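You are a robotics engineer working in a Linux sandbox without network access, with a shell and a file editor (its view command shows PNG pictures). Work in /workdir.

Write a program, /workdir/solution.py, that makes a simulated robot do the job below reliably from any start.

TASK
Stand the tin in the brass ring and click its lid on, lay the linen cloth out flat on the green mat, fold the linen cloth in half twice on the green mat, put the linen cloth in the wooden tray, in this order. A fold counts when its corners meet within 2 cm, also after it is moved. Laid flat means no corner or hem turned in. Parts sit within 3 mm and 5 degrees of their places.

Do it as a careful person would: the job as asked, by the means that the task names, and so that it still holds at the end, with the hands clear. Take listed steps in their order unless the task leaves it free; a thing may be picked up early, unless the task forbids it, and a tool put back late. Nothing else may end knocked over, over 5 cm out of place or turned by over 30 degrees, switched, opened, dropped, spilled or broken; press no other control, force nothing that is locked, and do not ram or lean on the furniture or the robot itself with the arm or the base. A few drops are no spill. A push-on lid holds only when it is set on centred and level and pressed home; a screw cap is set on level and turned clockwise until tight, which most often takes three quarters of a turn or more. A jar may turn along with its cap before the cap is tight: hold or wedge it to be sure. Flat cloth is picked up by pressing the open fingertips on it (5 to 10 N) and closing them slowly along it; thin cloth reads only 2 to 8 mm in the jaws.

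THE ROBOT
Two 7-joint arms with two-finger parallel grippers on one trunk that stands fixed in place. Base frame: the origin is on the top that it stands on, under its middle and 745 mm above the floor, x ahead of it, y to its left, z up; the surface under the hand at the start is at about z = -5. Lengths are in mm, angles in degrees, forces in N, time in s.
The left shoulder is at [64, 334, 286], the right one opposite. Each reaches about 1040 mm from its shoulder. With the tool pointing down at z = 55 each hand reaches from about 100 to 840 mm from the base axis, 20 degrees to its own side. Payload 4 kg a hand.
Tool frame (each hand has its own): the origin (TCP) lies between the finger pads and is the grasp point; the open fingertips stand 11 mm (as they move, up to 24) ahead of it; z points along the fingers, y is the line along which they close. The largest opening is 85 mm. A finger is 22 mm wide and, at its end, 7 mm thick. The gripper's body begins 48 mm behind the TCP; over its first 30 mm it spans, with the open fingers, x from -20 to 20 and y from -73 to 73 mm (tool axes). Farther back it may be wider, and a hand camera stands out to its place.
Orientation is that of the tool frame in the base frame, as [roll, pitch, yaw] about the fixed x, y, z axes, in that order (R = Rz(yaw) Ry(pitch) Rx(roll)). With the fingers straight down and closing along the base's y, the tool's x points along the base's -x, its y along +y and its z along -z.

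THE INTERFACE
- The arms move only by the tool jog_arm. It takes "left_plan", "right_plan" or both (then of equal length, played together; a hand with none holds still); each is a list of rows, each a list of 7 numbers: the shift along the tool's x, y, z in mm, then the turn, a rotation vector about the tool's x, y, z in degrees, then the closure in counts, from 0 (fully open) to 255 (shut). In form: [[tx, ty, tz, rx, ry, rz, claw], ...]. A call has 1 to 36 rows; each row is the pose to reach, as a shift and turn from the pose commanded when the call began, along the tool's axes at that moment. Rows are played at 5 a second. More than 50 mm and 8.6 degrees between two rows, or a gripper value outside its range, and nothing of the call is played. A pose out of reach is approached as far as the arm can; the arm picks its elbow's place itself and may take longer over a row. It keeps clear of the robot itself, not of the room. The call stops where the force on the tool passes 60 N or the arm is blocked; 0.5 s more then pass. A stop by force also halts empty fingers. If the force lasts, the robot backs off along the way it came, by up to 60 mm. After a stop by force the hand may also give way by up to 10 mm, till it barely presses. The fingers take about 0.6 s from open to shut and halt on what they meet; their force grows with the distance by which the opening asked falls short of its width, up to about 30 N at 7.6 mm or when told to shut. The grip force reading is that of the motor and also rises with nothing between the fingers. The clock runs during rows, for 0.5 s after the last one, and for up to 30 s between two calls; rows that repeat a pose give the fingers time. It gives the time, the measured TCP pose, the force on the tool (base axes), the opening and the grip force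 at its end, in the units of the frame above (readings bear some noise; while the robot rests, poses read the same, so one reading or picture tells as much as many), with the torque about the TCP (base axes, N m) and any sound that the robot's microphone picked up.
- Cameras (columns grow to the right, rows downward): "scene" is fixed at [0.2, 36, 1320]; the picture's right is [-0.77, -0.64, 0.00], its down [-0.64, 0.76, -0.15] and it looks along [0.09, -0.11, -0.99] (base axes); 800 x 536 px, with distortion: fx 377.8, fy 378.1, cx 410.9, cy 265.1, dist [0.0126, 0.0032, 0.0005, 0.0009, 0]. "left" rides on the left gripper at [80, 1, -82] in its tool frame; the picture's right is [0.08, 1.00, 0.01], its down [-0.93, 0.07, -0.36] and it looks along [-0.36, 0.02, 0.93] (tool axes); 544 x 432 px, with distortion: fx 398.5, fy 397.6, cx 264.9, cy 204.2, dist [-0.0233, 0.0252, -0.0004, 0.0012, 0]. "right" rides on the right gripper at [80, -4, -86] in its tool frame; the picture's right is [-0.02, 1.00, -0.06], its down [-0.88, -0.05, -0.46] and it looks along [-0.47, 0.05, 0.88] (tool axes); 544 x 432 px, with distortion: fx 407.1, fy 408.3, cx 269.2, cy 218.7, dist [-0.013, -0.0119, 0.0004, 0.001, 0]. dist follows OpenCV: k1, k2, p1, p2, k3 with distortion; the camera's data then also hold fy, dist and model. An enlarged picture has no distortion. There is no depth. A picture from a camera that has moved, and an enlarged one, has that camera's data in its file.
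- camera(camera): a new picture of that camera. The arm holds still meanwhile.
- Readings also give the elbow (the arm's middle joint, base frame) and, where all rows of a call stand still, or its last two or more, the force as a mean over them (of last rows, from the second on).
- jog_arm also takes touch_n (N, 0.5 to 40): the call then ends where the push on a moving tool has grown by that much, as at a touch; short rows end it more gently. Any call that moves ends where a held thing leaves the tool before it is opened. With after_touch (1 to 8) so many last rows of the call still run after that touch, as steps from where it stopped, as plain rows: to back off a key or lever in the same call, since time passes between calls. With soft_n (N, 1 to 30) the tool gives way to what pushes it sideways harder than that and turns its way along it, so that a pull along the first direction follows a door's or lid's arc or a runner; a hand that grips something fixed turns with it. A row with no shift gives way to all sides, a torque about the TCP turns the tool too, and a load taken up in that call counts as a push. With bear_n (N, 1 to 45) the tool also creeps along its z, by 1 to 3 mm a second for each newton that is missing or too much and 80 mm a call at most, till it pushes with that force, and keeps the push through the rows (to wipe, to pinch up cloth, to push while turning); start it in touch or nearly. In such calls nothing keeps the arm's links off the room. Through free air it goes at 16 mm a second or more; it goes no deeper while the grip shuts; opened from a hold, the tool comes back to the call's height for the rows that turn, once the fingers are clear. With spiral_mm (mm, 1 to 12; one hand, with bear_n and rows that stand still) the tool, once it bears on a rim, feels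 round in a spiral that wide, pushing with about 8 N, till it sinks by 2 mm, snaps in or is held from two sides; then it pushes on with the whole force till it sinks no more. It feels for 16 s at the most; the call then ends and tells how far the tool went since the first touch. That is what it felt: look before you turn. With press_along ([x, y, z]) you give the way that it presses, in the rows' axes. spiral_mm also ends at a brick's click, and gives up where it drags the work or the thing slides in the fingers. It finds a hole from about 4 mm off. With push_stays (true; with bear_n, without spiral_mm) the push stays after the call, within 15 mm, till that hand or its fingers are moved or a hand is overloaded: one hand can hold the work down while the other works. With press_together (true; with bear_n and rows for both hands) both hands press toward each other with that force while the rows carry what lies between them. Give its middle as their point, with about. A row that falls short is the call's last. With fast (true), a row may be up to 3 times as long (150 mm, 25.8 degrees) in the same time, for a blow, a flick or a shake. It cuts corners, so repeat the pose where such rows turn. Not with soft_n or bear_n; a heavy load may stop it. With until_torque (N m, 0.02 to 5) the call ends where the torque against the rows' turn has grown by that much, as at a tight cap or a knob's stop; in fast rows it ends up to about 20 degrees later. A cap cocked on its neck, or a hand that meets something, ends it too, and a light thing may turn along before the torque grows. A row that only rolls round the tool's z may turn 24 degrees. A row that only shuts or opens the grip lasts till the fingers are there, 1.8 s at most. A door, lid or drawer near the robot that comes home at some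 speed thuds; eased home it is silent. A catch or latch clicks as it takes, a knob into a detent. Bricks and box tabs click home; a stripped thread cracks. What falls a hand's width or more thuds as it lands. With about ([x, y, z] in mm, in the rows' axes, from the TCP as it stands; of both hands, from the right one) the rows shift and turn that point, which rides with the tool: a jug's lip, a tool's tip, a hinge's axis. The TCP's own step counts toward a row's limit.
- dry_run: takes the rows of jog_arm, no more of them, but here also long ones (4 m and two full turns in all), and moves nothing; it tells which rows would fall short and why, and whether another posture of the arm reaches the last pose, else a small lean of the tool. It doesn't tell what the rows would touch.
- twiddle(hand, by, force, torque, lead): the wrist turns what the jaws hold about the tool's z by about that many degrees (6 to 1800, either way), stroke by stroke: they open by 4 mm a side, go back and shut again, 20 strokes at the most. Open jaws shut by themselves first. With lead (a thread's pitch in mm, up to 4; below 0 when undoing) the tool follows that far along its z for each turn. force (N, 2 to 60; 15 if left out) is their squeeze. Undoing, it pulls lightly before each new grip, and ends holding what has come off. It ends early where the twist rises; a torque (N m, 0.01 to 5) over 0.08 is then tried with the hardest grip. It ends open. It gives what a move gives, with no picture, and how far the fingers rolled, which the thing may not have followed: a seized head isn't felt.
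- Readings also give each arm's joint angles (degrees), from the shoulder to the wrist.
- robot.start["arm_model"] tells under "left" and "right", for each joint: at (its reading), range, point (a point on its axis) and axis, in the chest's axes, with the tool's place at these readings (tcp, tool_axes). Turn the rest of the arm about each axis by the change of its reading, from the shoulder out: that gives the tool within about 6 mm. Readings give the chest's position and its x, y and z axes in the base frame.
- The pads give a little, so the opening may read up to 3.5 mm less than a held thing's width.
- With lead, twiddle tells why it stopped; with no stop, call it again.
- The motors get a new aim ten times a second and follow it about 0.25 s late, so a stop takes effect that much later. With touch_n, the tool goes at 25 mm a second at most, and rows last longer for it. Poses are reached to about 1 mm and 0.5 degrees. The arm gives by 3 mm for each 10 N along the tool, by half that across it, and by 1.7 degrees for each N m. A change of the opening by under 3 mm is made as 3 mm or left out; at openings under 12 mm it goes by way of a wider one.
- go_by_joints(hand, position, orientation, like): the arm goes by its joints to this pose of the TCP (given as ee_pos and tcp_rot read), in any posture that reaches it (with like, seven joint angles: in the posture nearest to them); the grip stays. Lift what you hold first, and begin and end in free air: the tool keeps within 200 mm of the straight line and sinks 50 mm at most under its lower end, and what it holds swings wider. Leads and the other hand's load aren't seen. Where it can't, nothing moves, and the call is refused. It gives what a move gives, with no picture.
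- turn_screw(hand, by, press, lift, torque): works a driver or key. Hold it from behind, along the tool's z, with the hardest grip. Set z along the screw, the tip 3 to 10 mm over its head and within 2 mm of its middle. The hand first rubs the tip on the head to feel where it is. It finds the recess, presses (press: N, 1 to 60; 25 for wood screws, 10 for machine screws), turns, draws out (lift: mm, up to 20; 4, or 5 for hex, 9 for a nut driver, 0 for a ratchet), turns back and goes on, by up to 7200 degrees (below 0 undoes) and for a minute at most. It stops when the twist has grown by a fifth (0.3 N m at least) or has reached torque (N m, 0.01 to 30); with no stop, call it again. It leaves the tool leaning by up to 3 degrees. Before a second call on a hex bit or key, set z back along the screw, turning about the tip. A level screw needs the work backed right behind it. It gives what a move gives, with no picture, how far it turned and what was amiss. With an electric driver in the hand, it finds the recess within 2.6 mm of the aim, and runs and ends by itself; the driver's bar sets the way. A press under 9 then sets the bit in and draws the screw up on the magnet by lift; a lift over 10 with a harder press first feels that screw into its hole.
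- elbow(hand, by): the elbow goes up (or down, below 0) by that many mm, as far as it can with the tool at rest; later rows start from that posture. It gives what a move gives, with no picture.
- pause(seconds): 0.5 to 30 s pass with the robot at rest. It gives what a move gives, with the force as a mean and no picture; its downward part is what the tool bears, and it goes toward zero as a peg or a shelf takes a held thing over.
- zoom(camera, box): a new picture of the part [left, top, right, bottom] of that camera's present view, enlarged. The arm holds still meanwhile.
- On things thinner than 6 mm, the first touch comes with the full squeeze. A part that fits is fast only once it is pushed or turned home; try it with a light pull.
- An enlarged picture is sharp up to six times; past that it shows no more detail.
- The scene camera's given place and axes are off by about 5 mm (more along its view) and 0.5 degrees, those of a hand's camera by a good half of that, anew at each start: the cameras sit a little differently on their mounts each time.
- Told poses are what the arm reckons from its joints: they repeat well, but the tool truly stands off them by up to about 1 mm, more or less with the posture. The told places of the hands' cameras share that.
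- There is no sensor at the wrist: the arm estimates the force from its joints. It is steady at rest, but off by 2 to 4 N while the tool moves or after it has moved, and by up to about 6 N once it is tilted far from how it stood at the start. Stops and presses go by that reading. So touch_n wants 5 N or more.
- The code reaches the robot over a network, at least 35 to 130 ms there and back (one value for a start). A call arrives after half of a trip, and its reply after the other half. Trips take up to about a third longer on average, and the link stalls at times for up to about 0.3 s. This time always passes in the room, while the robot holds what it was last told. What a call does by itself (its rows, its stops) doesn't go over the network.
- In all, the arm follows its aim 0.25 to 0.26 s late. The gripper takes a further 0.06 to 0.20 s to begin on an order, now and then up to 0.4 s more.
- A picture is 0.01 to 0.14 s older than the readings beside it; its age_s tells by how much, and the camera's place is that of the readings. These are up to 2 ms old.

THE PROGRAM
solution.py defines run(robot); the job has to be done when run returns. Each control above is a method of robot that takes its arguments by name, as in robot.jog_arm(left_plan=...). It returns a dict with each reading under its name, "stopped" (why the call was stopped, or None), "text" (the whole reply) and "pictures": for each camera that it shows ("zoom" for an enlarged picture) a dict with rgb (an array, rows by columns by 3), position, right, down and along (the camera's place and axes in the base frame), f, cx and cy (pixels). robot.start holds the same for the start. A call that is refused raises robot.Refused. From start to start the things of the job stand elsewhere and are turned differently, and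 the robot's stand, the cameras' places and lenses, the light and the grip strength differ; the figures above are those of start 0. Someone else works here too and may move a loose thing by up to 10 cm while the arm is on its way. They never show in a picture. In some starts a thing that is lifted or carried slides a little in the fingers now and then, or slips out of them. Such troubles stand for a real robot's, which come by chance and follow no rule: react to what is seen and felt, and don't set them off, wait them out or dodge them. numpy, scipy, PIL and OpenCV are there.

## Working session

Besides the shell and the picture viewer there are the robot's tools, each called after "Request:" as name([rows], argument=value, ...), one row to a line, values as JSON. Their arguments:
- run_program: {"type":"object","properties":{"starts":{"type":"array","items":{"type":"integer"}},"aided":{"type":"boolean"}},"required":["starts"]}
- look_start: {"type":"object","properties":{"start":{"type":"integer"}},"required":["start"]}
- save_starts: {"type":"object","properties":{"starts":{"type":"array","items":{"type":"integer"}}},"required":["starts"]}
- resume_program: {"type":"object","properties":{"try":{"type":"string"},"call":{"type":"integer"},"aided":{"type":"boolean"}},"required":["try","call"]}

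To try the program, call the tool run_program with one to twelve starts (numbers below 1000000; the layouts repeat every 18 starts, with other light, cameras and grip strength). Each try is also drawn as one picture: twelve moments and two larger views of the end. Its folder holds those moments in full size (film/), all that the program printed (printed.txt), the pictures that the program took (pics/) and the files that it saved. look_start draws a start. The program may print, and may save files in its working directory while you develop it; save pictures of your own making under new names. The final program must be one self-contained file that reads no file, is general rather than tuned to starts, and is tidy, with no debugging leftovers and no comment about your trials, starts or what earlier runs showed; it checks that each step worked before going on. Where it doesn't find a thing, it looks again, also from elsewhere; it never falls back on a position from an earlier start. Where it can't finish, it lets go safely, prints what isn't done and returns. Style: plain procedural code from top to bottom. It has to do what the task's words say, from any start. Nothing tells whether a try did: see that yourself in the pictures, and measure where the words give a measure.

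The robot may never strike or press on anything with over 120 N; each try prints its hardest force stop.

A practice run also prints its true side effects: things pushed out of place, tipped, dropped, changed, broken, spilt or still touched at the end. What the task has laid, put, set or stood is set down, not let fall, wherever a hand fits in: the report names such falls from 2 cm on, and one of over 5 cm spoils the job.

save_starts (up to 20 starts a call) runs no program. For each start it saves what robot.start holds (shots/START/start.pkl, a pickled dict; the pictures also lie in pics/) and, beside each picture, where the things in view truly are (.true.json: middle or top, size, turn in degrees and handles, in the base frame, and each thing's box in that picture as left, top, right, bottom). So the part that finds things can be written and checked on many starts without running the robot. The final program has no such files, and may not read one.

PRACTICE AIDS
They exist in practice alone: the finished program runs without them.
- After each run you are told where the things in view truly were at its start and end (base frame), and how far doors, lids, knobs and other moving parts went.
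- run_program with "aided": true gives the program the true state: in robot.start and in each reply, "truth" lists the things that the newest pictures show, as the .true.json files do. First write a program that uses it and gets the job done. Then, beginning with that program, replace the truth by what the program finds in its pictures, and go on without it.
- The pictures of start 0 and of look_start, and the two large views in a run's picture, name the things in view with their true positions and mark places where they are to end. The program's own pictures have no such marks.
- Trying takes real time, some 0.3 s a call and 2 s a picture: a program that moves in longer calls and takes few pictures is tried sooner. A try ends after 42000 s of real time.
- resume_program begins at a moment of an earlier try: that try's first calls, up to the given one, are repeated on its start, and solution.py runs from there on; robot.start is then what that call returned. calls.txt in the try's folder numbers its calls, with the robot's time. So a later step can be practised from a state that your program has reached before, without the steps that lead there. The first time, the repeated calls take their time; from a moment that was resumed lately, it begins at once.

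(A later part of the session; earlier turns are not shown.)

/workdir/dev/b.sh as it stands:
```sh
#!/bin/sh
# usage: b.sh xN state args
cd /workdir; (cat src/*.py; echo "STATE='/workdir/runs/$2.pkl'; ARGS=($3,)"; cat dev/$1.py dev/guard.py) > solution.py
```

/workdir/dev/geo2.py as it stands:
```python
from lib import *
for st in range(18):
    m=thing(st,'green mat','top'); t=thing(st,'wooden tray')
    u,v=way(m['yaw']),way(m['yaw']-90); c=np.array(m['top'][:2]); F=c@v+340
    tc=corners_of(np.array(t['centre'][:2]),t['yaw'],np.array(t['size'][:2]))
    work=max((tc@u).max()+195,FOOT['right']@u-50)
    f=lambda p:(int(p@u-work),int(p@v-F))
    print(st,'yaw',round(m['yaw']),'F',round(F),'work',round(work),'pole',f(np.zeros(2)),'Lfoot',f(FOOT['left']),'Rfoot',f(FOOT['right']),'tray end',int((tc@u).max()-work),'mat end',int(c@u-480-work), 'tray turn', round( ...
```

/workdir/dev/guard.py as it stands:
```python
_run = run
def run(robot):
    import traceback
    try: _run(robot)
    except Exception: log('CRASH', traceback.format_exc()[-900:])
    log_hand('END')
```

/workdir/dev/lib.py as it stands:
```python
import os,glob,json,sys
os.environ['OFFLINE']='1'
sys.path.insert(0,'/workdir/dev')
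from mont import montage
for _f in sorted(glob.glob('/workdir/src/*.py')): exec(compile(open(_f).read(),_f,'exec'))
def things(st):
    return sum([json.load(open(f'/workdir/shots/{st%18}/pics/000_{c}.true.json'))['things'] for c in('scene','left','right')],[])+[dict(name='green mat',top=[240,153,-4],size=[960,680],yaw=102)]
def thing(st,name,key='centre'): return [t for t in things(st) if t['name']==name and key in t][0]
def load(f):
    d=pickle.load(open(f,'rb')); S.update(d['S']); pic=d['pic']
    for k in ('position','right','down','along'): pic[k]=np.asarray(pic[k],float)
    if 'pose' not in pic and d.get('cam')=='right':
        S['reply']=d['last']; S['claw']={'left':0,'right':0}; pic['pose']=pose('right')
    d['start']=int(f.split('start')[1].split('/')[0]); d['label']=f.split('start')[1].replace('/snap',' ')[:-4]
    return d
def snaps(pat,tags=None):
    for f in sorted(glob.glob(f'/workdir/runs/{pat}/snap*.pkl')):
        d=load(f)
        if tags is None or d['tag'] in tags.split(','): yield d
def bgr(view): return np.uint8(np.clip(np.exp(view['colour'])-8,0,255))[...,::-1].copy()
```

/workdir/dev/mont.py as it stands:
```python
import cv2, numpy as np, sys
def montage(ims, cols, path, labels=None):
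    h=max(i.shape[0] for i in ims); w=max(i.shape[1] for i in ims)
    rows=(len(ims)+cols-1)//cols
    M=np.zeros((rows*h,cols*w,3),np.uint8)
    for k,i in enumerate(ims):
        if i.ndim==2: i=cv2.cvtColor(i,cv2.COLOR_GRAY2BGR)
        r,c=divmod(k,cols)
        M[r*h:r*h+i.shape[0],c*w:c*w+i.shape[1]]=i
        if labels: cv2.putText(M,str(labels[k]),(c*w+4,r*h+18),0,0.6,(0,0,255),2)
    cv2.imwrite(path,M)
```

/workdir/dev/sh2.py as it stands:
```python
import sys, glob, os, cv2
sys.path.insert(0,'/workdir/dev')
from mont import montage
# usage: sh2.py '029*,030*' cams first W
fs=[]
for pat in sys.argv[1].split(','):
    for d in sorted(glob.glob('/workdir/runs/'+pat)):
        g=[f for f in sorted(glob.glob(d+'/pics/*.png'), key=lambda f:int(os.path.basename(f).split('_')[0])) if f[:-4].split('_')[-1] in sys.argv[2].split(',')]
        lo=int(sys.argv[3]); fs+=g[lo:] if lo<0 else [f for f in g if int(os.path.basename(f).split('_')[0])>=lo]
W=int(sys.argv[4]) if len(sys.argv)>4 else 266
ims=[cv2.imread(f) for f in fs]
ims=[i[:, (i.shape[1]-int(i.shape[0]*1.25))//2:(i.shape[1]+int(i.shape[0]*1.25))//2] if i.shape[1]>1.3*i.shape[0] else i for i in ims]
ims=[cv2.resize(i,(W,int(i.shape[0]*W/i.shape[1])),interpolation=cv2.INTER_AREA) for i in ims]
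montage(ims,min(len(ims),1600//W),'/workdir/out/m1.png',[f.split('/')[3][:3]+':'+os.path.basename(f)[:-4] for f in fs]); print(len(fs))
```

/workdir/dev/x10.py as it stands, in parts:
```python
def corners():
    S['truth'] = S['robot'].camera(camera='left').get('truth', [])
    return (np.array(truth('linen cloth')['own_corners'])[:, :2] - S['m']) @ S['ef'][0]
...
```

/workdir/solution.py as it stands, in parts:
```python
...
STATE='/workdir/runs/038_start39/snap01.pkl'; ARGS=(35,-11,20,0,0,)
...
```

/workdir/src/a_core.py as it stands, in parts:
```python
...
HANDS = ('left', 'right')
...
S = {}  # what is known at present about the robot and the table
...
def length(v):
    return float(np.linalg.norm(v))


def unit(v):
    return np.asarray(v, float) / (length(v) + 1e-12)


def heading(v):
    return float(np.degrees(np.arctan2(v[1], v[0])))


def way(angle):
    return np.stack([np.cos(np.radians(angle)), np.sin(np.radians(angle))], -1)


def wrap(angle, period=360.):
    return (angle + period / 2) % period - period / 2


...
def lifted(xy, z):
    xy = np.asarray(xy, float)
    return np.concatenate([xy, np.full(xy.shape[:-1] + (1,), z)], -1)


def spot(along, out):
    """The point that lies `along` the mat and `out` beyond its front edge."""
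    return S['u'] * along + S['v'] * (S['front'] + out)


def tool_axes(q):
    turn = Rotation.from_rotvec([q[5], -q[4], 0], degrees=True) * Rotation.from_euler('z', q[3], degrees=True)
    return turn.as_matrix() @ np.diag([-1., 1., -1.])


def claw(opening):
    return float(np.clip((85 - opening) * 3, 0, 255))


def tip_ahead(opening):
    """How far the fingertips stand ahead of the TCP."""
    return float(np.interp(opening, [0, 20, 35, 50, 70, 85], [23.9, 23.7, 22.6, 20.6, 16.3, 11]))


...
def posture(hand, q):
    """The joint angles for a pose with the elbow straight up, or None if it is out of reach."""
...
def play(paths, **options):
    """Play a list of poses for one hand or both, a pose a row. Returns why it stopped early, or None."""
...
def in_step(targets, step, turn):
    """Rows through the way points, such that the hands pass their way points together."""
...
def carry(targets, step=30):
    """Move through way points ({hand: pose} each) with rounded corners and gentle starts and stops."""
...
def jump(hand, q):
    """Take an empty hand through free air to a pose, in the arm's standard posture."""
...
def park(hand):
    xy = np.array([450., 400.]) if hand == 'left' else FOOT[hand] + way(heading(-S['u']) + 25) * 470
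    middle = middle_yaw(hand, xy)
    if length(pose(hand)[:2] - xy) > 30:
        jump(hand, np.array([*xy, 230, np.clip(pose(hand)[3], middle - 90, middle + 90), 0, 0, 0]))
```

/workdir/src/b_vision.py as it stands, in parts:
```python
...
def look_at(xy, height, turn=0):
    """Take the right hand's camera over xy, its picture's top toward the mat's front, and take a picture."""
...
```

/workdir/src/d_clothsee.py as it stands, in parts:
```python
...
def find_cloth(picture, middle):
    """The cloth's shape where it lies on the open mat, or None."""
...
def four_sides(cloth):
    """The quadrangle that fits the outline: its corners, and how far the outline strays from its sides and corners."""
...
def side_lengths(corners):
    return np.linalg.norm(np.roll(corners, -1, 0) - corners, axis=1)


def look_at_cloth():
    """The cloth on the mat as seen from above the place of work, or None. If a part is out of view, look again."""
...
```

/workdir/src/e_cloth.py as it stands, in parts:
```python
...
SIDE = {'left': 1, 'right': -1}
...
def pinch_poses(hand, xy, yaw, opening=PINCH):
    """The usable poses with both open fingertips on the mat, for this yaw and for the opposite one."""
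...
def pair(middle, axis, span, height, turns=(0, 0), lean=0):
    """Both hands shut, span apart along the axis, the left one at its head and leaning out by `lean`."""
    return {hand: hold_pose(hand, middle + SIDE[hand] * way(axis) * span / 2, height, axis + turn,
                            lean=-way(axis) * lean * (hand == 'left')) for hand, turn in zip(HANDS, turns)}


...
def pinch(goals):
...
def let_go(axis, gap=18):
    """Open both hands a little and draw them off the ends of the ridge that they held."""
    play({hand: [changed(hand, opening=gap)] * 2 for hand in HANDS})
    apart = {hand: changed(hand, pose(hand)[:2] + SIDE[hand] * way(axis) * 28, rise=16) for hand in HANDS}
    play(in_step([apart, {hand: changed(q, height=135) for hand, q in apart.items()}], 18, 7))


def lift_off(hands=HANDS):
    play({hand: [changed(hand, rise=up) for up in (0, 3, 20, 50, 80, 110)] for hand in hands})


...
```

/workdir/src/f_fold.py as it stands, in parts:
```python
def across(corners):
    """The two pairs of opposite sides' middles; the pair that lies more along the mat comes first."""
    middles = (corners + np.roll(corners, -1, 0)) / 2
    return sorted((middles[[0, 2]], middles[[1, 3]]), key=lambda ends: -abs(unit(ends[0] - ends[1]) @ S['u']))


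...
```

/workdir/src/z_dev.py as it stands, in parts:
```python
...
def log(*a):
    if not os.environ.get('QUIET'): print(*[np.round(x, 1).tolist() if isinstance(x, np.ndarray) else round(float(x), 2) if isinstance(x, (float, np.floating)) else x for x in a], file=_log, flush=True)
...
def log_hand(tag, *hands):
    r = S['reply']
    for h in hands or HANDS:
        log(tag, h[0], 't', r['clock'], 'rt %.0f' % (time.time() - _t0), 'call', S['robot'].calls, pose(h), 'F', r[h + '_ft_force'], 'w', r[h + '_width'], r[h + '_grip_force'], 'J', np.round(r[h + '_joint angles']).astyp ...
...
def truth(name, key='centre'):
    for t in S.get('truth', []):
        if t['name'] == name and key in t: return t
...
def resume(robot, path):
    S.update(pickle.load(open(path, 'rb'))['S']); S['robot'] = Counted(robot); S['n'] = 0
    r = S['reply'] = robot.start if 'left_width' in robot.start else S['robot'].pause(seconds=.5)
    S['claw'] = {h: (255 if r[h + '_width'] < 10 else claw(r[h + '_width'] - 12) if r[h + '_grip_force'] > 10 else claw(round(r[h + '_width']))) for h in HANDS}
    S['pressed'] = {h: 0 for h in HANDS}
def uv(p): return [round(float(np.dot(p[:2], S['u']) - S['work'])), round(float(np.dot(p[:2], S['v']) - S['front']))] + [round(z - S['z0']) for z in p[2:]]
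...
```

```bash
cd /workdir; sh dev/b.sh x13 038_start39/snap01 "35,-27,20,0,0"; cd dev; python3 geo2.py | cut -c1-220
```

```text
0 yaw 139 F 350 work -312 pole (311, -349) Lfoot (482, -61) Rfoot (50, -559) tray end -224 mat end -293 tray turn 5
1 yaw 134 F 357 work -266 pole (266, -357) Lfoot (461, -85) Rfoot (-12, -543) tray end -195 mat end -280 tray turn 0
2 yaw 132 F 377 work -296 pole (296, -377) Lfoot (501, -111) Rfoot (11, -553) tray end -195 mat end -350 tray turn -7
3 yaw 145 F 389 work -288 pole (288, -389) Lfoot (428, -84) Rfoot (50, -625) tray end -205 mat end -307 tray turn 4
4 yaw 129 F 358 work -344 pole (344, -357) Lfoot (562, -103) Rfoot (50, -518) tray end -246 mat end -317 tray turn -1
5 yaw 130 F 316 work -341 pole (341, -315) Lfoot (555, -57) Rfoot (50, -482) tray end -261 mat end -333 tray turn 1
6 yaw 142 F 367 work -300 pole (300, -367) Lfoot (456, -70) Rfoot (50, -590) tray end -296 mat end -381 tray turn -4
7 yaw 132 F 336 work -289 pole (288, -335) Lfoot (493, -70) Rfoot (3, -511) tray end -195 mat end -281 tray turn 3
8 yaw 123 F 337 work -331 pole (330, -336) Lfoot (574, -106) Rfoot (21, -465) tray end -195 mat end -303 tray turn 4
9 yaw 121 F 398 work -336 pole (335, -398) Lfoot (587, -176) Rfoot (21, -516) tray end -195 mat end -286 tray turn 3
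10 yaw 123 F 312 work -266 pole (266, -312) Lfoot (510, -82) Rfoot (-43, -441) tray end -195 mat end -300 tray turn 5
11 yaw 128 F 359 work -341 pole (340, -359) Lfoot (563, -108) Rfoot (43, -515) tray end -195 mat end -272 tray turn 3
12 yaw 128 F 296 work -330 pole (329, -296) Lfoot (552, -45) Rfoot (32, -452) tray end -195 mat end -263 tray turn -4
13 yaw 123 F 332 work -309 pole (309, -331) Lfoot (553, -101) Rfoot (0, -461) tray end -195 mat end -295 tray turn -3
14 yaw 129 F 329 work -344 pole (344, -329) Lfoot (562, -75) Rfoot (50, -490) tray end -257 mat end -339 tray turn -1
15 yaw 138 F 374 work -315 pole (315, -374) Lfoot (491, -89) Rfoot (50, -579) tray end -227 mat end -304 tray turn 2
16 yaw 125 F 355 work -355 pole (354, -354) Lfoot (590, -116) Rfoot (50, -494) tray end -326 mat end -325 tray turn 0
17 yaw 102 F 607 work -101 pole (100, -606) Lfoot (410, -479) Rfoot (-234, -616) tray end -195 mat end -279 tray turn -5
```

Request:
resume_program(try="039_start39", call=222, aided=true)

```text
start 39: the program ran to its end; ended at 571 s after 29 calls; force stops 0; side effects: none; picture: runs/040_start39/film.png
truly, at the start (base frame, mm): wooden tray middle [683.0, -161.0, 8.0], turned 149.0 degrees; wax tin middle [672.0, -189.0, 17.0], turned 149.0 degrees; tin lid middle [604.0, -136.0, 8.0], turned 149.0 degrees; linen cloth middle [493.0, -361.0, 17.0], its own corners [[508.0, -340.0, -4.0], [500.0, -236.0, 10.0], [395.0, -400.0, -4.0], [558.0, -458.0, -4.0]], 27% lying open; green mat top [123.0, -26.0, -4.0], turned 145.0 degrees; wooden tray top [650.0, -141.0, 2.0], turned 149.0 degrees; wooden reglet middle [724.0, -490.0, 5.0], turned 164.0 degrees; letter i block middle [726.0, -385.0, 7.0], turned 137.0 degrees;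 spring quoin middle [674.0, -645.0, 13.0], turned 141.0 degrees
truly, at the end (base frame, mm): wooden tray middle [683.0, -161.0, 8.0], turned 149.0 degrees; wax tin middle [765.0, -234.0, 17.0], turned 149.0 degrees; tin lid middle [765.0, -234.0, 29.0], turned 148.0 degrees; linen cloth middle [373.0, 54.0, -1.0], its own corners [[323.0, 145.0, -2.0], [344.0, 160.0, -3.0], [344.0, 158.0, -3.0], [331.0, 152.0, -3.0]], 26% lying open; green mat top [123.0, -26.0, -4.0], turned 145.0 degrees; wooden tray top [650.0, -141.0, 2.0], turned 149.0 degrees
```

```bash
cd /workdir; grep -v "^END" runs/040_start39/log.txt | cut -c1-190; python3 dev/sh2.py '040*' left,right -8 400
```

```text
down r t 518.7 rt 7 call 4 [385.2, 42.9, 19.7, 234.7, 0.2, -0.1, 129.0] F [0.8, 0.1, -0.6] w 42.5 0.2 J [48, 46, -1, 96, 1, 38, 5]
pinch r t 526.6 rt 29 call 5 [384.8, 43.0, 21.5, 234.8, 0.3, 0.1, 255.0] F [0.7, 1.9, 0.9] w 2.5 26.7 J [48, 46, -1, 97, 1, 37, 5]
before call 9 [(44.5, 0.0), (2.5, 26.8)] top 17 0.48 [[164, 11, 1], [-159, 9, 1], [-163, 4, 0], [160, 12, 0]] GAP 327
under call 11 [(44.5, 0.1), (2.5, 27.1)] top 26 0.46 [[164, 11, 1], [-159, 10, 1], [-163, 4, 0], [160, 12, 0]] GAP 327
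shut call 13 [(4.0, 5.0), (2.5, 27.1)] top 25 0.46 [[163, 11, 1], [-157, 15, 1], [-154, 11, 0], [159, 13, 0]] GAP 319
shut l t 536.9 rt 111 call 13 [494.0, 153.8, 22.2, 144.8, -20.2, -28.7, 255.0] F [-2.5, -2.6, 1.6] w 4.0 5.0 J [2, 55, -2, 87, -32, 61, 53]
shut r t 536.9 rt 111 call 13 [385.1, 43.3, 21.5, 234.8, 0.4, 0.2, 255.0] F [1.1, 2.1, 1.4] w 2.5 27.1 J [48, 46, -1, 97, 1, 37, 5]
hung call 15 [(4.0, 5.3), (2.5, 26.6)] top 194 0.11 [[5, 29, 25], [-53, 48, 82], [-41, 48, 81], [-9, 27, 21]] GAP 83
hung call 16 [(4.0, 5.3), (2.5, 26.6)] top 194 0.11 [[4, 29, 25], [-55, 48, 82], [-42, 47, 81], [-11, 26, 21]] GAP 84
laid call 20 [(4.8, 7.1), (2.5, 27.4)] top 32 0.24 [[111, -83, 2], [102, -58, 1], [101, -59, 1], [109, -72, 1]] GAP 27
laid call 21 [(4.8, 7.1), (2.5, 27.4)] top 32 0.24 [[111, -83, 2], [102, -58, 1], [101, -59, 1], [109, -72, 1]] GAP 27
laid l t 553.9 rt 187 call 21 [291.3, 44.7, 31.6, 235.2, 16.3, -10.8, 255.0] F [2.9, -0.8, 0.7] w 4.8 7.1 J [20, 49, -54, 138, -74, -47, -34]
laid r t 553.9 rt 187 call 21 [412.6, -42.0, 29.0, 325.0, -0.0, 0.1, 255.0] F [-1.9, 4.2, -0.5] w 2.5 27.4 J [28, 43, -16, 104, 19, 35, 89]
  snap 1 cloth call 28 t 570.7
end call 29 [(85.2, 0.1), (85.2, 0.0)] top 22 0.26 [[109, -84, 2], [101, -59, 1], [100, -61, 1], [107, -73, 1]] GAP 26
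8
```

View /workdir/out/m1.png

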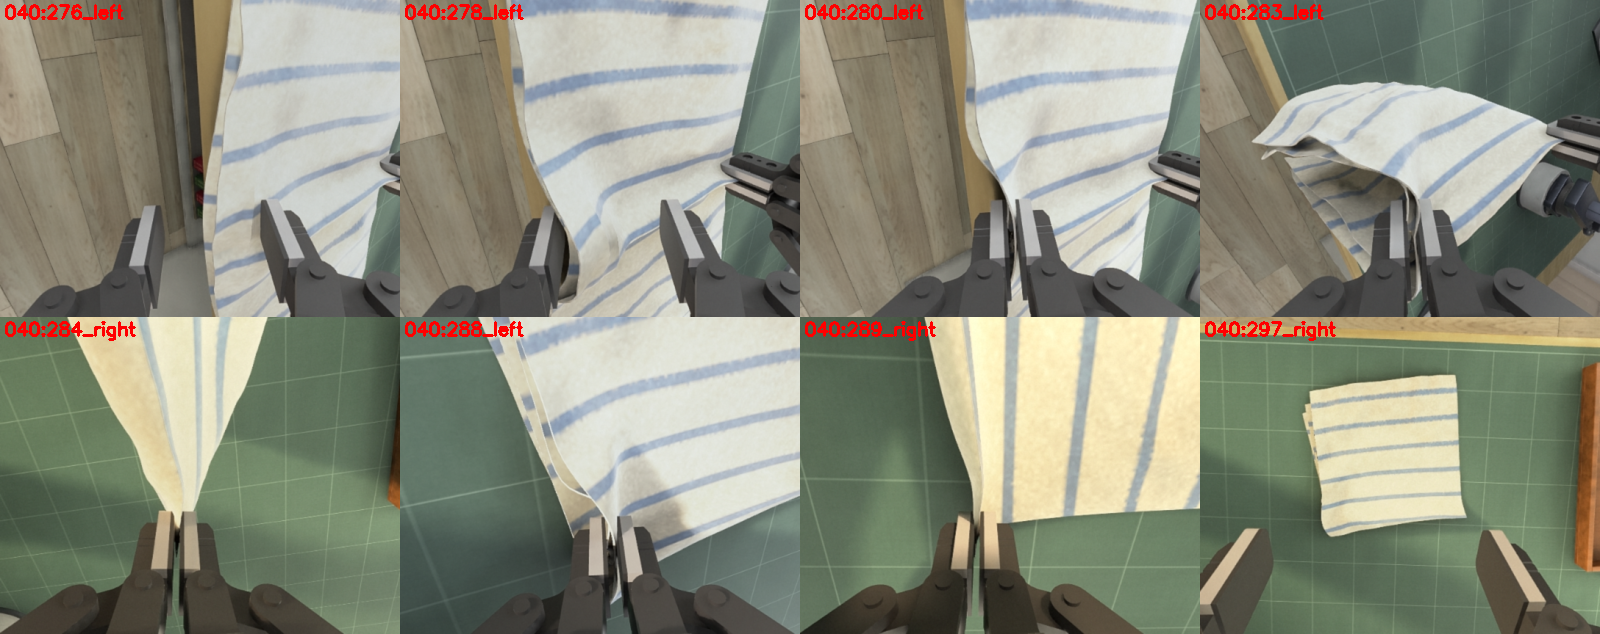

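```bash
cd /workdir; cat > dev/x14.py <<'EOF'
def state(tag, cam='left'):
    S['truth'] = S['robot'].camera(camera=cam).get('truth', [])
    t = truth('linen cloth'); P = np.array(t['own_corners'])
    r = S['reply']; log(tag, 'call', S['robot'].calls, [(r[h + '_width'], r[h + '_grip_force']) for h in HANDS], 'top', round(t['top_z'] - S['z0']), t['lies_open'], [uv(p) for p in P], 'GAP %.0f' % np.linalg.norm(P[:, None] - P, axis=-1).max())
def fold1(corners, along, over):
    right, left = sorted(across(corners)[0], key=lambda xy: xy @ S['u'])
    middle, axis, span, square = (left + right) / 2, heading(left - right), length(left - right) - 26, heading(S['u'])
    turns = (0, 180)
    pinch({hand: min(pinch_poses(hand, middle + SIDE[hand] * way(axis) * span / 2, axis), key=lambda q: abs(q[3] - axis - turn)) for hand, turn in zip(HANDS, turns)})
    half, span = S['side'] / 2, span - 2
    out = S['edge'] + over - half + 2
    air = spot(along + 215, out + 15)
    carry([pair(middle, axis, span, 30, turns), pair(middle, axis, span, half + 15, turns)], 25)
    carry([pair(middle + (air - middle) * t, axis + (square - 90 - axis) * t, span, half + 15, turns) for t in np.linspace(0, 1, 9)], 25)
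    state('air')
    carry([pair(spot(along + du, out + dv), square - 90, span, h, turns) for du, dv, h in ((185, 10, half - 25), (50, 0, 25), (25, 0, 8), (0, 0, 6))], 18)
    state('f1 laid'); log_hand('laid')
    let_go(square - 90)
    return four_sides(look_at_cloth())[0]
def run(robot):
    resume(robot, STATE)
    c = four_sides(find_cloth(pickle.load(open(STATE, 'rb'))['pic'], spot(S['work'], -175)))[0]; S['side'] = side_lengths(c).mean()
    S['edge'] = 11.4
    fold1(c, S['work'] - 70, 14)
EOF
sh dev/b.sh x14 026_start39/snap32 "0"
```

```text
(no output)
```

Request:
resume_program(try="040_start39", call=198, aided=true)

```text
start 39: the program ran to its end; ended at 495 s after 20 calls; force stops 0; side effects: none; picture: runs/041_start39/film.png
truly, at the start (base frame, mm): wooden tray middle [683.0, -161.0, 8.0], turned 149.0 degrees; wax tin middle [672.0, -189.0, 17.0], turned 149.0 degrees; tin lid middle [604.0, -136.0, 8.0], turned 149.0 degrees; linen cloth middle [493.0, -361.0, 17.0], its own corners [[508.0, -340.0, -4.0], [500.0, -236.0, 10.0], [395.0, -400.0, -4.0], [558.0, -458.0, -4.0]], 27% lying open; green mat top [123.0, -26.0, -4.0], turned 145.0 degrees; wooden tray top [650.0, -141.0, 2.0], turned 149.0 degrees; wooden reglet middle [724.0, -490.0, 5.0], turned 164.0 degrees; letter i block middle [726.0, -385.0, 7.0], turned 137.0 degrees; spring quoin middle [674.0, -645.0, 13.0], turned 141.0 degrees
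truly, at the end (base frame, mm): wooden tray middle [683.0, -161.0, 8.0], turned 149.0 degrees; wax tin middle [765.0, -234.0, 17.0], turned 149.0 degrees; tin lid middle [765.0, -234.0, 29.0], turned 148.0 degrees; linen cloth middle [377.0, 34.0, -3.0], its own corners [[414.0, 216.0, -6.0], [221.0, -54.0, -4.0], [219.0, -59.0, -4.0], [407.0, 217.0, -3.0]], 50% lying open; green mat top [123.0, -26.0, -4.0], turned 145.0 degrees; wooden tray top [650.0, -141.0, 2.0], turned 149.0 degrees
```

```bash
cd /workdir; grep -v "^END" runs/041_start39/log.txt | cut -c1-190; python3 dev/sh2.py '041*' left,right -3 500; tail -3 runs/041_start39/calls.txt | cut -c1-100
```

```text
down l t 466.9 rt 16 call 7 [221.6, 89.0, 19.6, 145.1, 0.1, 0.1, 129.0] F [0.2, -1.1, 0.7] w 42.0 0.0 J [56, 33, 0, 136, 1, 11, -22]
down r t 466.9 rt 16 call 7 [477.3, -89.6, 19.2, 325.4, -0.2, 0.1, 129.0] F [0.1, 1.9, 0.1] w 42.8 0.3 J [29, 45, 0, 99, 0, 36, 116]
pinch l t 470.7 rt 27 call 8 [221.6, 88.4, 21.3, 145.0, 0.2, -0.1, 255.0] F [-1.5, 0.1, 5.8] w 2.0 26.5 J [56, 33, 0, 136, 1, 11, -22]
pinch r t 470.7 rt 27 call 8 [477.3, -89.9, 21.3, 325.1, 0.2, 0.1, 255.0] F [1.2, 1.9, 1.6] w 2.0 26.8 J [30, 45, 0, 99, 0, 36, 115]
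air call 11 [(2.0, 26.9), (2.0, 26.6)] top 200 0.09 [[149, 40, 34], [142, -292, 32], [169, -286, 37], [152, 38, 32]] GAP 332
f1 laid call 13 [(2.0, 27.4), (2.0, 26.9)] top 22 0.49 [[76, 27, -2], [78, -305, 0], [76, -311, 0], [82, 23, 0]] GAP 338
laid l t 483.9 rt 80 call 13 [524.0, 119.4, 25.8, 54.7, 0.1, 0.0, 255.0] F [-0.7, 0.6, 0.2] w 2.0 27.4 J [31, 47, 11, 93, -12, 41, 111]
laid r t 483.9 rt 80 call 13 [346.1, -134.1, 26.9, 234.3, 0.2, 0.3, 255.0] F [-1.7, 1.8, -1.4] w 2.0 26.9 J [36, 34, 2, 126, -4, 19, 24]
  snap 1 cloth call 20 t 495.1
CLOTH 0.5 top 7 [[76, 27, -2], [78, -305, 0], [77, -310, 0], [82, 23, 1]]
   seen [311.0, 172.0, 308.0, 170.0] wavy 3.2 blunt 1.9 hidden 172 [[85, -4], [85, -315], [-86, -312], [-84, -4]]
3
216 493.8 s go_by_joints
217 495.1 s jog_arm
218 495.2 s camera
```

View /workdir/out/m1.png

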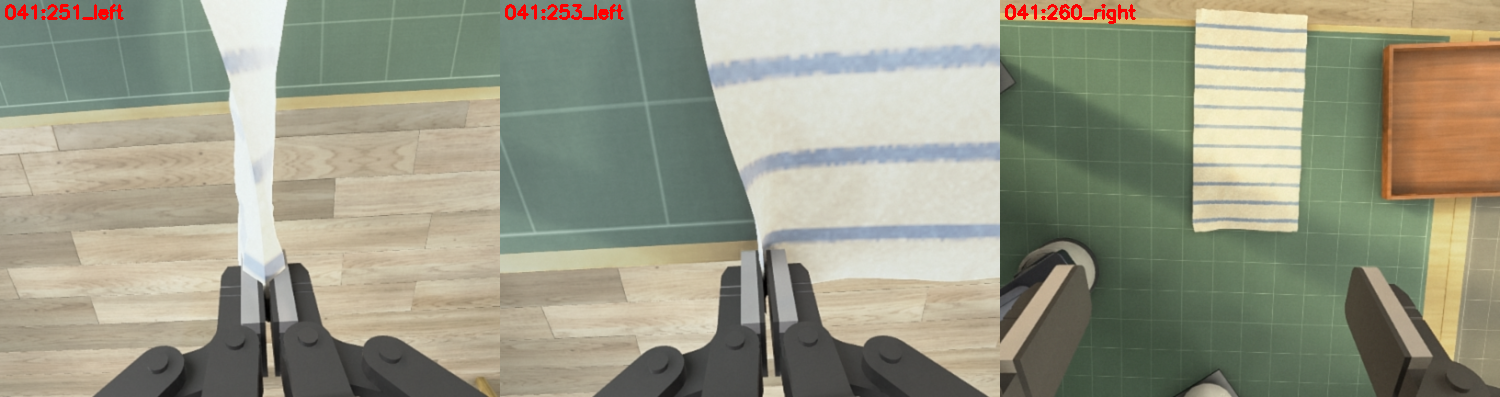

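```bash
cd /workdir; cat > dev/x15.py <<'EOF'
def state(tag, cam='left'):
    S['truth'] = S['robot'].camera(camera=cam).get('truth', [])
    t = truth('linen cloth'); P = np.array(t['own_corners'])
    r = S['reply']; log(tag, 'call', S['robot'].calls, [(r[h + '_width'], r[h + '_grip_force']) for h in HANDS], 'top', round(t['top_z'] - S['z0']), t['lies_open'], [uv(p) for p in P], 'GAP %.0f' % np.linalg.norm(P[:, None] - P, axis=-1).max())
def front_finger(hand, xy, height, opening, lean, turn=0):
    q = np.array([0, 0, 0, heading(S['u']) + turn, *(-S['v'] * lean - S['u'] * (2 + 7 * SIDE[hand])), claw(opening)]); axes = tool_axes(q)
    q[:3] = lifted(xy, S['z0'] + height) + axes[:, 1] * opening / 2 - axes[:, 2] * tip_ahead(opening)
    return q
def fold2(corners, lean, inward, depth, end_lean):
    order = corners[np.argsort(corners @ S['v'])]
    rear, front = [dict(zip(HANDS, two[np.argsort(-two @ S['u'])])) for two in (order[:2], order[2:])]
    along = {hand: front[hand] @ S['u'] - SIDE[hand] * 14 for hand in HANDS}
    def scoop(out, z, w): return {hand: front_finger(hand, spot(along[hand], S['edge'] + out), z, w, lean) for hand in HANDS}
    def rows(steps): return {hand: [s[hand] for s in steps] for hand in HANDS}
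    log([posture('right', scoop(*p)['right']) for p in ((-30, 110, 85), (24, 20, 85), (20, -21, 85))])
    for hand in ('right', 'left'): jump(hand, scoop(-30, 110, 85)[hand] + np.r_[S['u'] * 50 * (hand == 'left'), 0, 0, 0, 0, 0])
    play(in_step([scoop(0, 50, 85), scoop(24, 20, 85), scoop(24, 0, 85), scoop(20, -21, 85)], 20, 7)); state('before'); log_hand('before')
    play(in_step([scoop(3, -21, 85), scoop(3, 4, 85)], 5, 7)); state('under'); state('under', 'right')
    play(rows([scoop(3 - (inward + 3) * t, 5, 85 - 45 * t) for t in np.linspace(0, 1, 7)])); state('in'); state('in', 'right')
    play(rows([scoop(-inward, 5, w) for w in (33, 26, 19, 13, 0, 0)])); state('shut'); state('shut', 'right'); log_hand('shut')
    half = S['side'] / 2; e = unit(rear['left'] - rear['right']); turn = wrap(heading(e) - heading(S['u']))
    begin = {hand: spot(along[hand], S['edge'] - inward) for hand in HANDS}
    span = along['left'] - along['right']
    end = {hand: (rear['left'] + rear['right']) / 2 + SIDE[hand] * e * span / 2 + S['v'] * depth for hand in HANDS}
    log('rear', [uv(p) for p in rear.values()])
    def over(t, z, w=0): return {hand: front_finger(hand, begin[hand] + (end[hand] - begin[hand]) * t, z, w, lean + (end_lean - lean) * min(1, 1.5 * t), turn * t) for hand in HANDS}
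    carry([over(.04, 30), over(.42, .8 * half), over(.6, .8 * half), over(.96, 25), over(1, 8)], 16)
    state('over'); state('over', 'right'); log_hand('over')
    play(rows([over(1, 8, w) for w in (13, 20, 27, 34, 34)])); state('open'); state('open', 'right')
    lift_off(); park('left')
    look_at(end['left'] / 2 + end['right'] / 2 + S['v'] * 70, 330); state('end', 'scene')
def run(robot):
    resume(robot, STATE)
    c = four_sides(find_cloth(pickle.load(open(STATE, 'rb'))['pic'], spot(S['work'], -175)))[0]
    fold2(c, *ARGS)
EOF
sh dev/b.sh x15 041_start39/snap01 "20,8,18,0"
```

```text
(no output)
```

Request:
resume_program(try="041_start39", call=218, aided=true)

```text
start 39: the program ran to its end; ended at 539 s after 26 calls; force stops 0; side effects: none; picture: runs/042_start39/film.png
truly, at the start (base frame, mm): wooden tray middle [683.0, -161.0, 8.0], turned 149.0 degrees; wax tin middle [672.0, -189.0, 17.0], turned 149.0 degrees; tin lid middle [604.0, -136.0, 8.0], turned 149.0 degrees; linen cloth middle [493.0, -361.0, 17.0], its own corners [[508.0, -340.0, -4.0], [500.0, -236.0, 10.0], [395.0, -400.0, -4.0], [558.0, -458.0, -4.0]], 27% lying open; green mat top [123.0, -26.0, -4.0], turned 145.0 degrees; wooden tray top [650.0, -141.0, 2.0], turned 149.0 degrees; wooden reglet middle [724.0, -490.0, 5.0], turned 164.0 degrees; letter i block middle [726.0, -385.0, 7.0], turned 137.0 degrees; spring quoin middle [674.0, -645.0, 13.0], turned 141.0 degrees
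truly, at the end (base frame, mm): wooden tray middle [683.0, -161.0, 8.0], turned 149.0 degrees; wax tin middle [765.0, -234.0, 17.0], turned 149.0 degrees; tin lid middle [765.0, -234.0, 29.0], turned 148.0 degrees; linen cloth middle [322.0, -45.0, -1.0], its own corners [[217.0, -72.0, 5.0], [222.0, -53.0, -4.0], [220.0, -58.0, -4.0], [211.0, -76.0, -4.0]], 26% lying open; green mat top [123.0, -26.0, -4.0], turned 145.0 degrees; wooden tray top [650.0, -141.0, 2.0], turned 149.0 degrees
```

```bash
cd /workdir; grep -v "^END" runs/042_start39/log.txt | cut -c1-190; python3 dev/sh2.py '042*' left,right -12 400; tail -3 runs/042_start39/calls.txt | cut -c1-100
```

```text
[array([ 42.34636738,  64.38992902,   0.        ,  34.29339838,
        -0.5874423 , 101.92392671, -77.61325018]), None, None]
   ! 505.4 {'right hand out of reach, approached as far as the arm can': 'row 7 (row 7: joint 4 at its end (1 is at the shoulder); short by 16.0 mm and 0.0 degrees)'}
before call 4 [(85.2, 0.0), (85.2, 0.0)] top 7 0.5 [[76, 27, -2], [78, -305, 0], [77, -310, 0], [82, 23, 1]] GAP 337
before l t 505.4 rt 100 call 4 [400.1, 191.9, 40.5, 144.3, -4.4, -21.7, 0.0] F [-0.6, -0.6, 0.2] w 85.2 0.0 J [0, 37, -4, 122, -41, 30, 70]
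before r t 505.4 rt 100 call 4 [512.9, 99.8, 53.0, 144.6, -15.5, -13.4, 0.0] F [1.6, 0.2, -0.9] w 85.2 0.0 J [43, 85, 2, 1, -3, 114, -78]
under call 6 [(85.2, 0.0), (85.2, 0.0)] top 25 0.49 [[76, 15, 16], [78, -304, 0], [76, -309, 0], [80, 14, 22]] GAP 324
under call 7 [(85.2, 0.0), (85.2, 0.0)] top 25 0.49 [[76, 15, 16], [78, -304, 0], [76, -309, 0], [80, 14, 22]] GAP 324
in call 9 [(40.5, 0.0), (40.0, 0.1)] top 30 0.48 [[75, 1, 16], [78, -304, 0], [76, -309, 0], [77, 4, 24]] GAP 314
in call 10 [(40.5, 0.0), (40.0, 0.1)] top 30 0.48 [[75, 1, 16], [78, -304, 0], [76, -309, 0], [77, 4, 24]] GAP 314
   ! 515.1 {'right hand out of reach, approached as far as the arm can': 'row 1 (row 1: joint 4 at its end (1 is at the shoulder); short by 6.0 mm and 1.0 degrees)'}
shut call 12 [(33.5, 0.0), (32.8, 0.0)] top 31 0.48 [[76, 2, 17], [78, -304, 0], [76, -309, 0], [78, 3, 25]] GAP 313
shut call 13 [(33.5, 0.0), (32.8, 0.0)] top 31 0.48 [[76, 2, 17], [78, -304, 0], [76, -309, 0], [78, 3, 25]] GAP 313
shut l t 515.1 rt 126 call 13 [396.0, 190.5, 28.6, 144.8, -3.8, -21.6, 255.0] F [-0.3, -0.8, 0.3] w 33.5 0.0 J [0, 39, -5, 124, -44, 27, 72]
shut r t 515.1 rt 126 call 13 [513.8, 101.5, 28.6, 145.1, -15.5, -13.4, 255.0] F [0.8, 3.1, -1.5] w 32.8 0.0 J [43, 87, 5, 2, -6, 112, -78]
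rear [[85, -315], [-86, -312]]
over call 15 [(2.0, 26.8), (11.2, 27.0)] top 38 0.23 [[71, -296, 28], [78, -304, 0], [76, -309, 1], [69, -297, 38]] GAP 40
over call 16 [(2.0, 26.8), (11.2, 27.0)] top 38 0.23 [[71, -296, 28], [78, -304, 0], [76, -309, 1], [69, -297, 38]] GAP 40
over l t 522.4 rt 158 call 16 [228.6, -49.5, 33.4, 145.5, 7.2, -5.3, 255.0] F [1.3, 0.7, 1.2] w 2.0 26.8 J [78, 36, 12, 120, -7, 16, -28]
over r t 522.4 rt 158 call 16 [350.3, -133.0, 31.8, 145.4, -4.0, 3.2, 255.0] F [-0.9, 0.5, -0.9] w 11.2 27.0 J [33, 35, 4, 123, -17, 25, -48]
open call 18 [(34.5, 0.1), (34.5, 0.0)] top 17 0.26 [[71, -322, 9], [78, -304, 0], [76, -309, 0], [73, -329, 0]] GAP 25
open call 19 [(34.5, 0.1), (34.5, 0.0)] top 17 0.26 [[71, -322, 9], [78, -304, 0], [76, -309, 0], [73, -329, 0]] GAP 25
  snap 1 cloth call 25 t 538.7
end call 26 [(85.2, 0.0), (85.2, 0.2)] top 17 0.26 [[71, -322, 9], [78, -304, 0], [76, -309, 0], [73, -329, 0]] GAP 25
12
242 538.7 s jog_arm
243 538.7 s camera
244 538.8 s camera
```

View /workdir/out/m1.png

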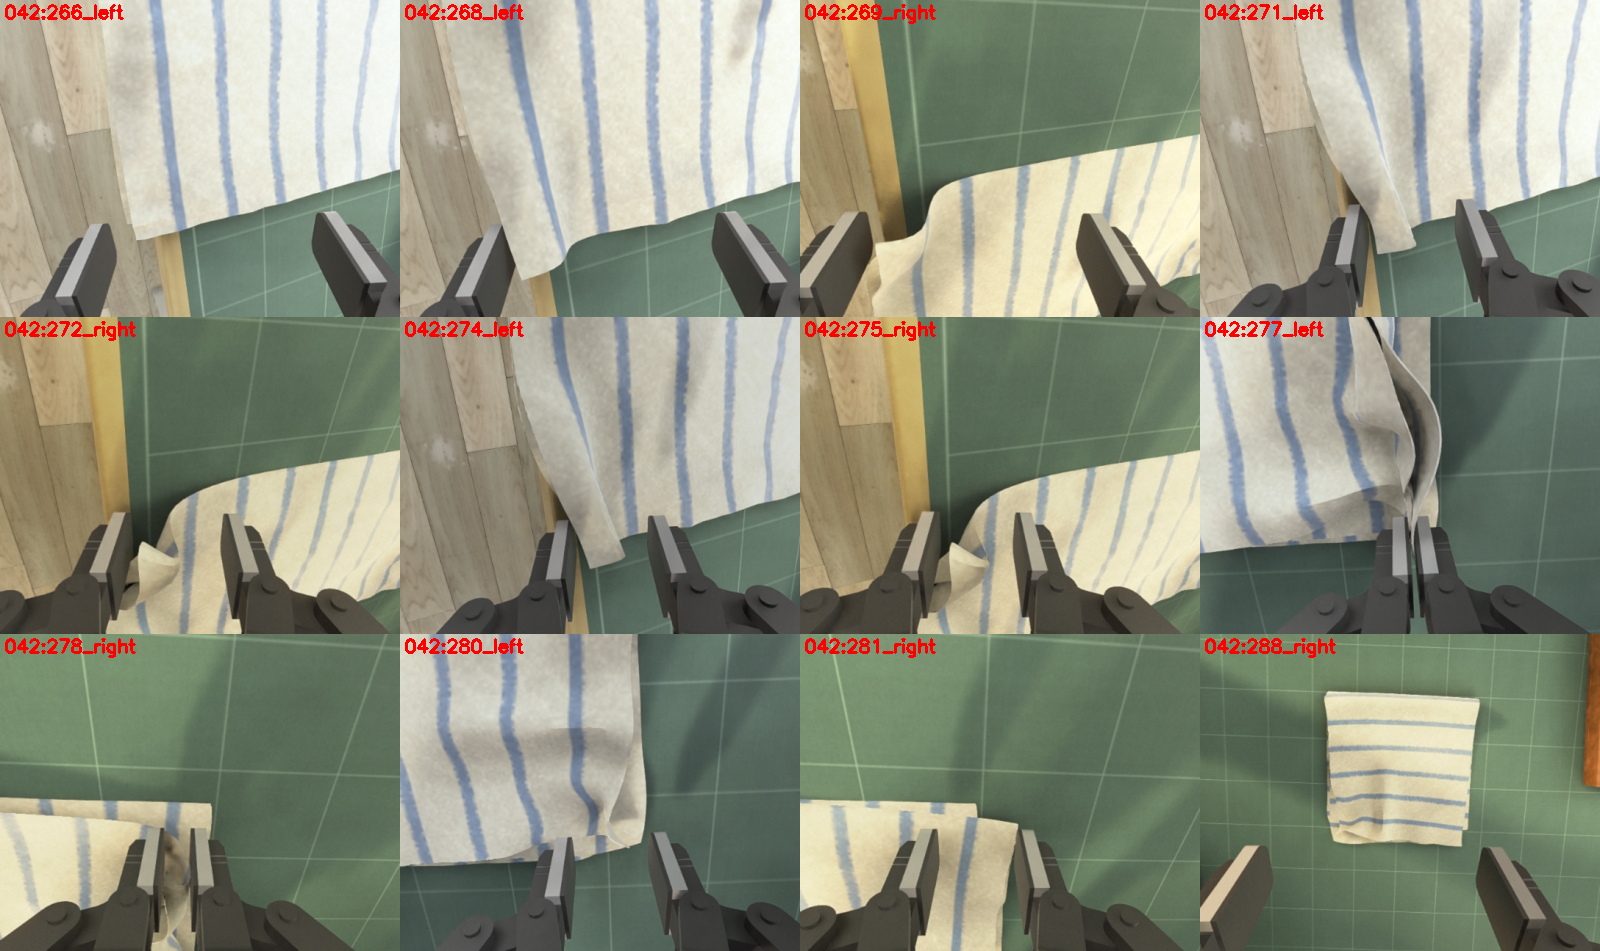

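```bash
cd /workdir; python3 - <<'EOF'
s=open('dev/x15.py').read()
s=s.replace("S['u'] * (2 + 7 * SIDE[hand])","S['u'] * (5 + 5 * SIDE[hand])")
s=s.replace("scoop(20, -21, 85)], 20, 7)); state('before'); log_hand('before')","scoop(20, -15, 85)], 20, 7)); log_hand('before')")
s=s.replace("[scoop(3, -21, 85), scoop(3, 4, 85)]","[scoop(7, -15, 85), scoop(3, -5, 85), scoop(3, 4, 85)]")
s=s.replace("scoop(3 - (inward + 3) * t, 5, 85 - 45 * t)","scoop(3 - (inward + 3) * t, 5 + 5 * t, 85 - 45 * t)")
s=s.replace("[scoop(-inward, 5, w) for w in (33, 26, 19, 13, 0, 0)]","[scoop(-inward, 5 + w / 8, w) for w in (33, 26, 19, 13, 0, 0)]")
open('dev/x15.py','w').write(s)
EOF
sh dev/b.sh x15 041_start39/snap01 "15,8,20,0"
```

```text
(no output)
```

Request:
resume_program(try="041_start39", call=218, aided=true)

```text
start 39: the program ran to its end; ended at 537 s after 25 calls; force stops 0; side effects: none; picture: runs/043_start39/film.png
truly, at the start (base frame, mm): wooden tray middle [683.0, -161.0, 8.0], turned 149.0 degrees; wax tin middle [672.0, -189.0, 17.0], turned 149.0 degrees; tin lid middle [604.0, -136.0, 8.0], turned 149.0 degrees; linen cloth middle [493.0, -361.0, 17.0], its own corners [[508.0, -340.0, -4.0], [500.0, -236.0, 10.0], [395.0, -400.0, -4.0], [558.0, -458.0, -4.0]], 27% lying open; green mat top [123.0, -26.0, -4.0], turned 145.0 degrees; wooden tray top [650.0, -141.0, 2.0], turned 149.0 degrees; wooden reglet middle [724.0, -490.0, 5.0], turned 164.0 degrees; letter i block middle [726.0, -385.0, 7.0], turned 137.0 degrees; spring quoin middle [674.0, -645.0, 13.0], turned 141.0 degrees
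truly, at the end (base frame, mm): wooden tray middle [683.0, -161.0, 8.0], turned 149.0 degrees; wax tin middle [765.0, -234.0, 17.0], turned 149.0 degrees; tin lid middle [765.0, -234.0, 29.0], turned 148.0 degrees; linen cloth middle [319.0, -40.0, -2.0], its own corners [[218.0, -60.0, 0.0], [215.0, -60.0, -4.0], [211.0, -58.0, -3.0], [211.0, -72.0, 1.0]], 27% lying open; green mat top [123.0, -26.0, -4.0], turned 145.0 degrees; wooden tray top [650.0, -141.0, 2.0], turned 149.0 degrees
```

```bash
cd /workdir; grep -v "^END" runs/043_start39/log.txt | cut -c1-190; python3 dev/sh2.py '043*' left,right -12 400; tail -1 runs/043_start39/calls.txt | cut -c1-100
```

```text
[array([ 44.21213883,  57.53256242,   0.        ,  48.22770624,
         2.71347684,  88.99899914, -79.8610006 ]), array([ 45.00796906,  73.64477093,   0.        ,  28.83672548,
         2.51213622,  92.30952852, -80.48257538]), array([ 44.95312358,  75.48900526,   0.        ,  32.26660626,
         2.52747546,  87.03818055, -80.66147555])]
before l t 506.0 rt 7 call 3 [396.2, 187.5, 3.2, 144.9, -0.5, -17.9, 0.0] F [-0.5, 0.6, 1.5] w 85.2 0.2 J [-2, 42, -12, 126, -43, 14, 69]
before r t 506.0 rt 7 call 3 [514.3, 104.0, 2.6, 144.4, -8.7, -12.3, 0.0] F [0.4, 0.0, -1.0] w 85.2 0.0 J [45, 75, 2, 32, 1, 88, -80]
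under call 5 [(85.2, 0.1), (85.2, 0.0)] top 25 0.49 [[74, 13, 20], [78, -305, 0], [77, -310, 0], [78, 13, 25]] GAP 324
under call 6 [(85.2, 0.1), (85.2, 0.0)] top 25 0.49 [[74, 13, 20], [78, -305, 0], [77, -310, 0], [78, 13, 25]] GAP 324
in call 8 [(40.5, 0.0), (40.0, 0.2)] top 32 0.48 [[73, 1, 25], [78, -305, 0], [77, -310, 0], [76, -1, 32]] GAP 312
in call 9 [(40.5, 0.0), (40.0, 0.2)] top 32 0.48 [[73, 1, 25], [78, -305, 0], [77, -310, 0], [75, -1, 32]] GAP 312
shut call 11 [(3.2, 26.9), (2.0, 26.9)] top 28 0.51 [[73, 7, 21], [78, -305, 0], [82, -306, 1], [77, 7, 28]] GAP 314
shut call 12 [(3.2, 26.9), (2.0, 26.9)] top 28 0.51 [[73, 7, 21], [78, -305, 0], [82, -306, 1], [77, 7, 28]] GAP 314
shut l t 512.2 rt 30 call 12 [404.5, 200.5, 26.7, 144.6, -0.8, -18.4, 255.0] F [-2.5, -2.4, 7.2] w 3.2 26.9 J [0, 38, -7, 125, -41, 22, 69]
shut r t 512.2 rt 30 call 12 [523.7, 118.0, 24.3, 144.7, -9.0, -12.0, 255.0] F [1.8, 2.9, -1.5] w 2.0 26.9 J [45, 79, 2, 20, 0, 97, -80]
rear [[85, -315], [-86, -312]]
over call 14 [(2.0, 26.3), (2.5, 27.3)] top 30 0.25 [[69, -293, 24], [77, -312, 0], [81, -313, 1], [72, -294, 30]] GAP 36
over call 15 [(2.0, 26.3), (2.5, 27.3)] top 30 0.25 [[69, -293, 24], [77, -312, 0], [81, -313, 1], [72, -294, 30]] GAP 36
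over l t 519.4 rt 66 call 15 [232.9, -48.3, 30.0, 145.7, 8.9, -5.7, 255.0] F [2.6, 1.7, 12.1] w 2.0 26.3 J [81, 37, 15, 122, -10, 14, -26]
over r t 519.4 rt 66 call 15 [350.8, -130.0, 31.8, 145.6, 0.3, 0.2, 255.0] F [-0.2, 0.9, 7.8] w 2.5 27.3 J [34, 34, 0, 124, 1, 21, -69]
open call 17 [(34.0, 0.2), (33.5, 0.1)] top 16 0.26 [[76, -313, 4], [78, -314, 0], [82, -314, 0], [76, -326, 7]] GAP 15
open call 18 [(34.0, 0.2), (33.5, 0.1)] top 16 0.26 [[77, -312, 4], [78, -314, 0], [82, -314, 0], [76, -326, 7]] GAP 15
  snap 1 cloth call 24 t 536.4
end call 25 [(85.2, 0.1), (84.8, 0.0)] top 16 0.27 [[77, -312, 4], [79, -314, 0], [84, -314, 1], [76, -326, 5]] GAP 15
12
243 536.6 s camera
```

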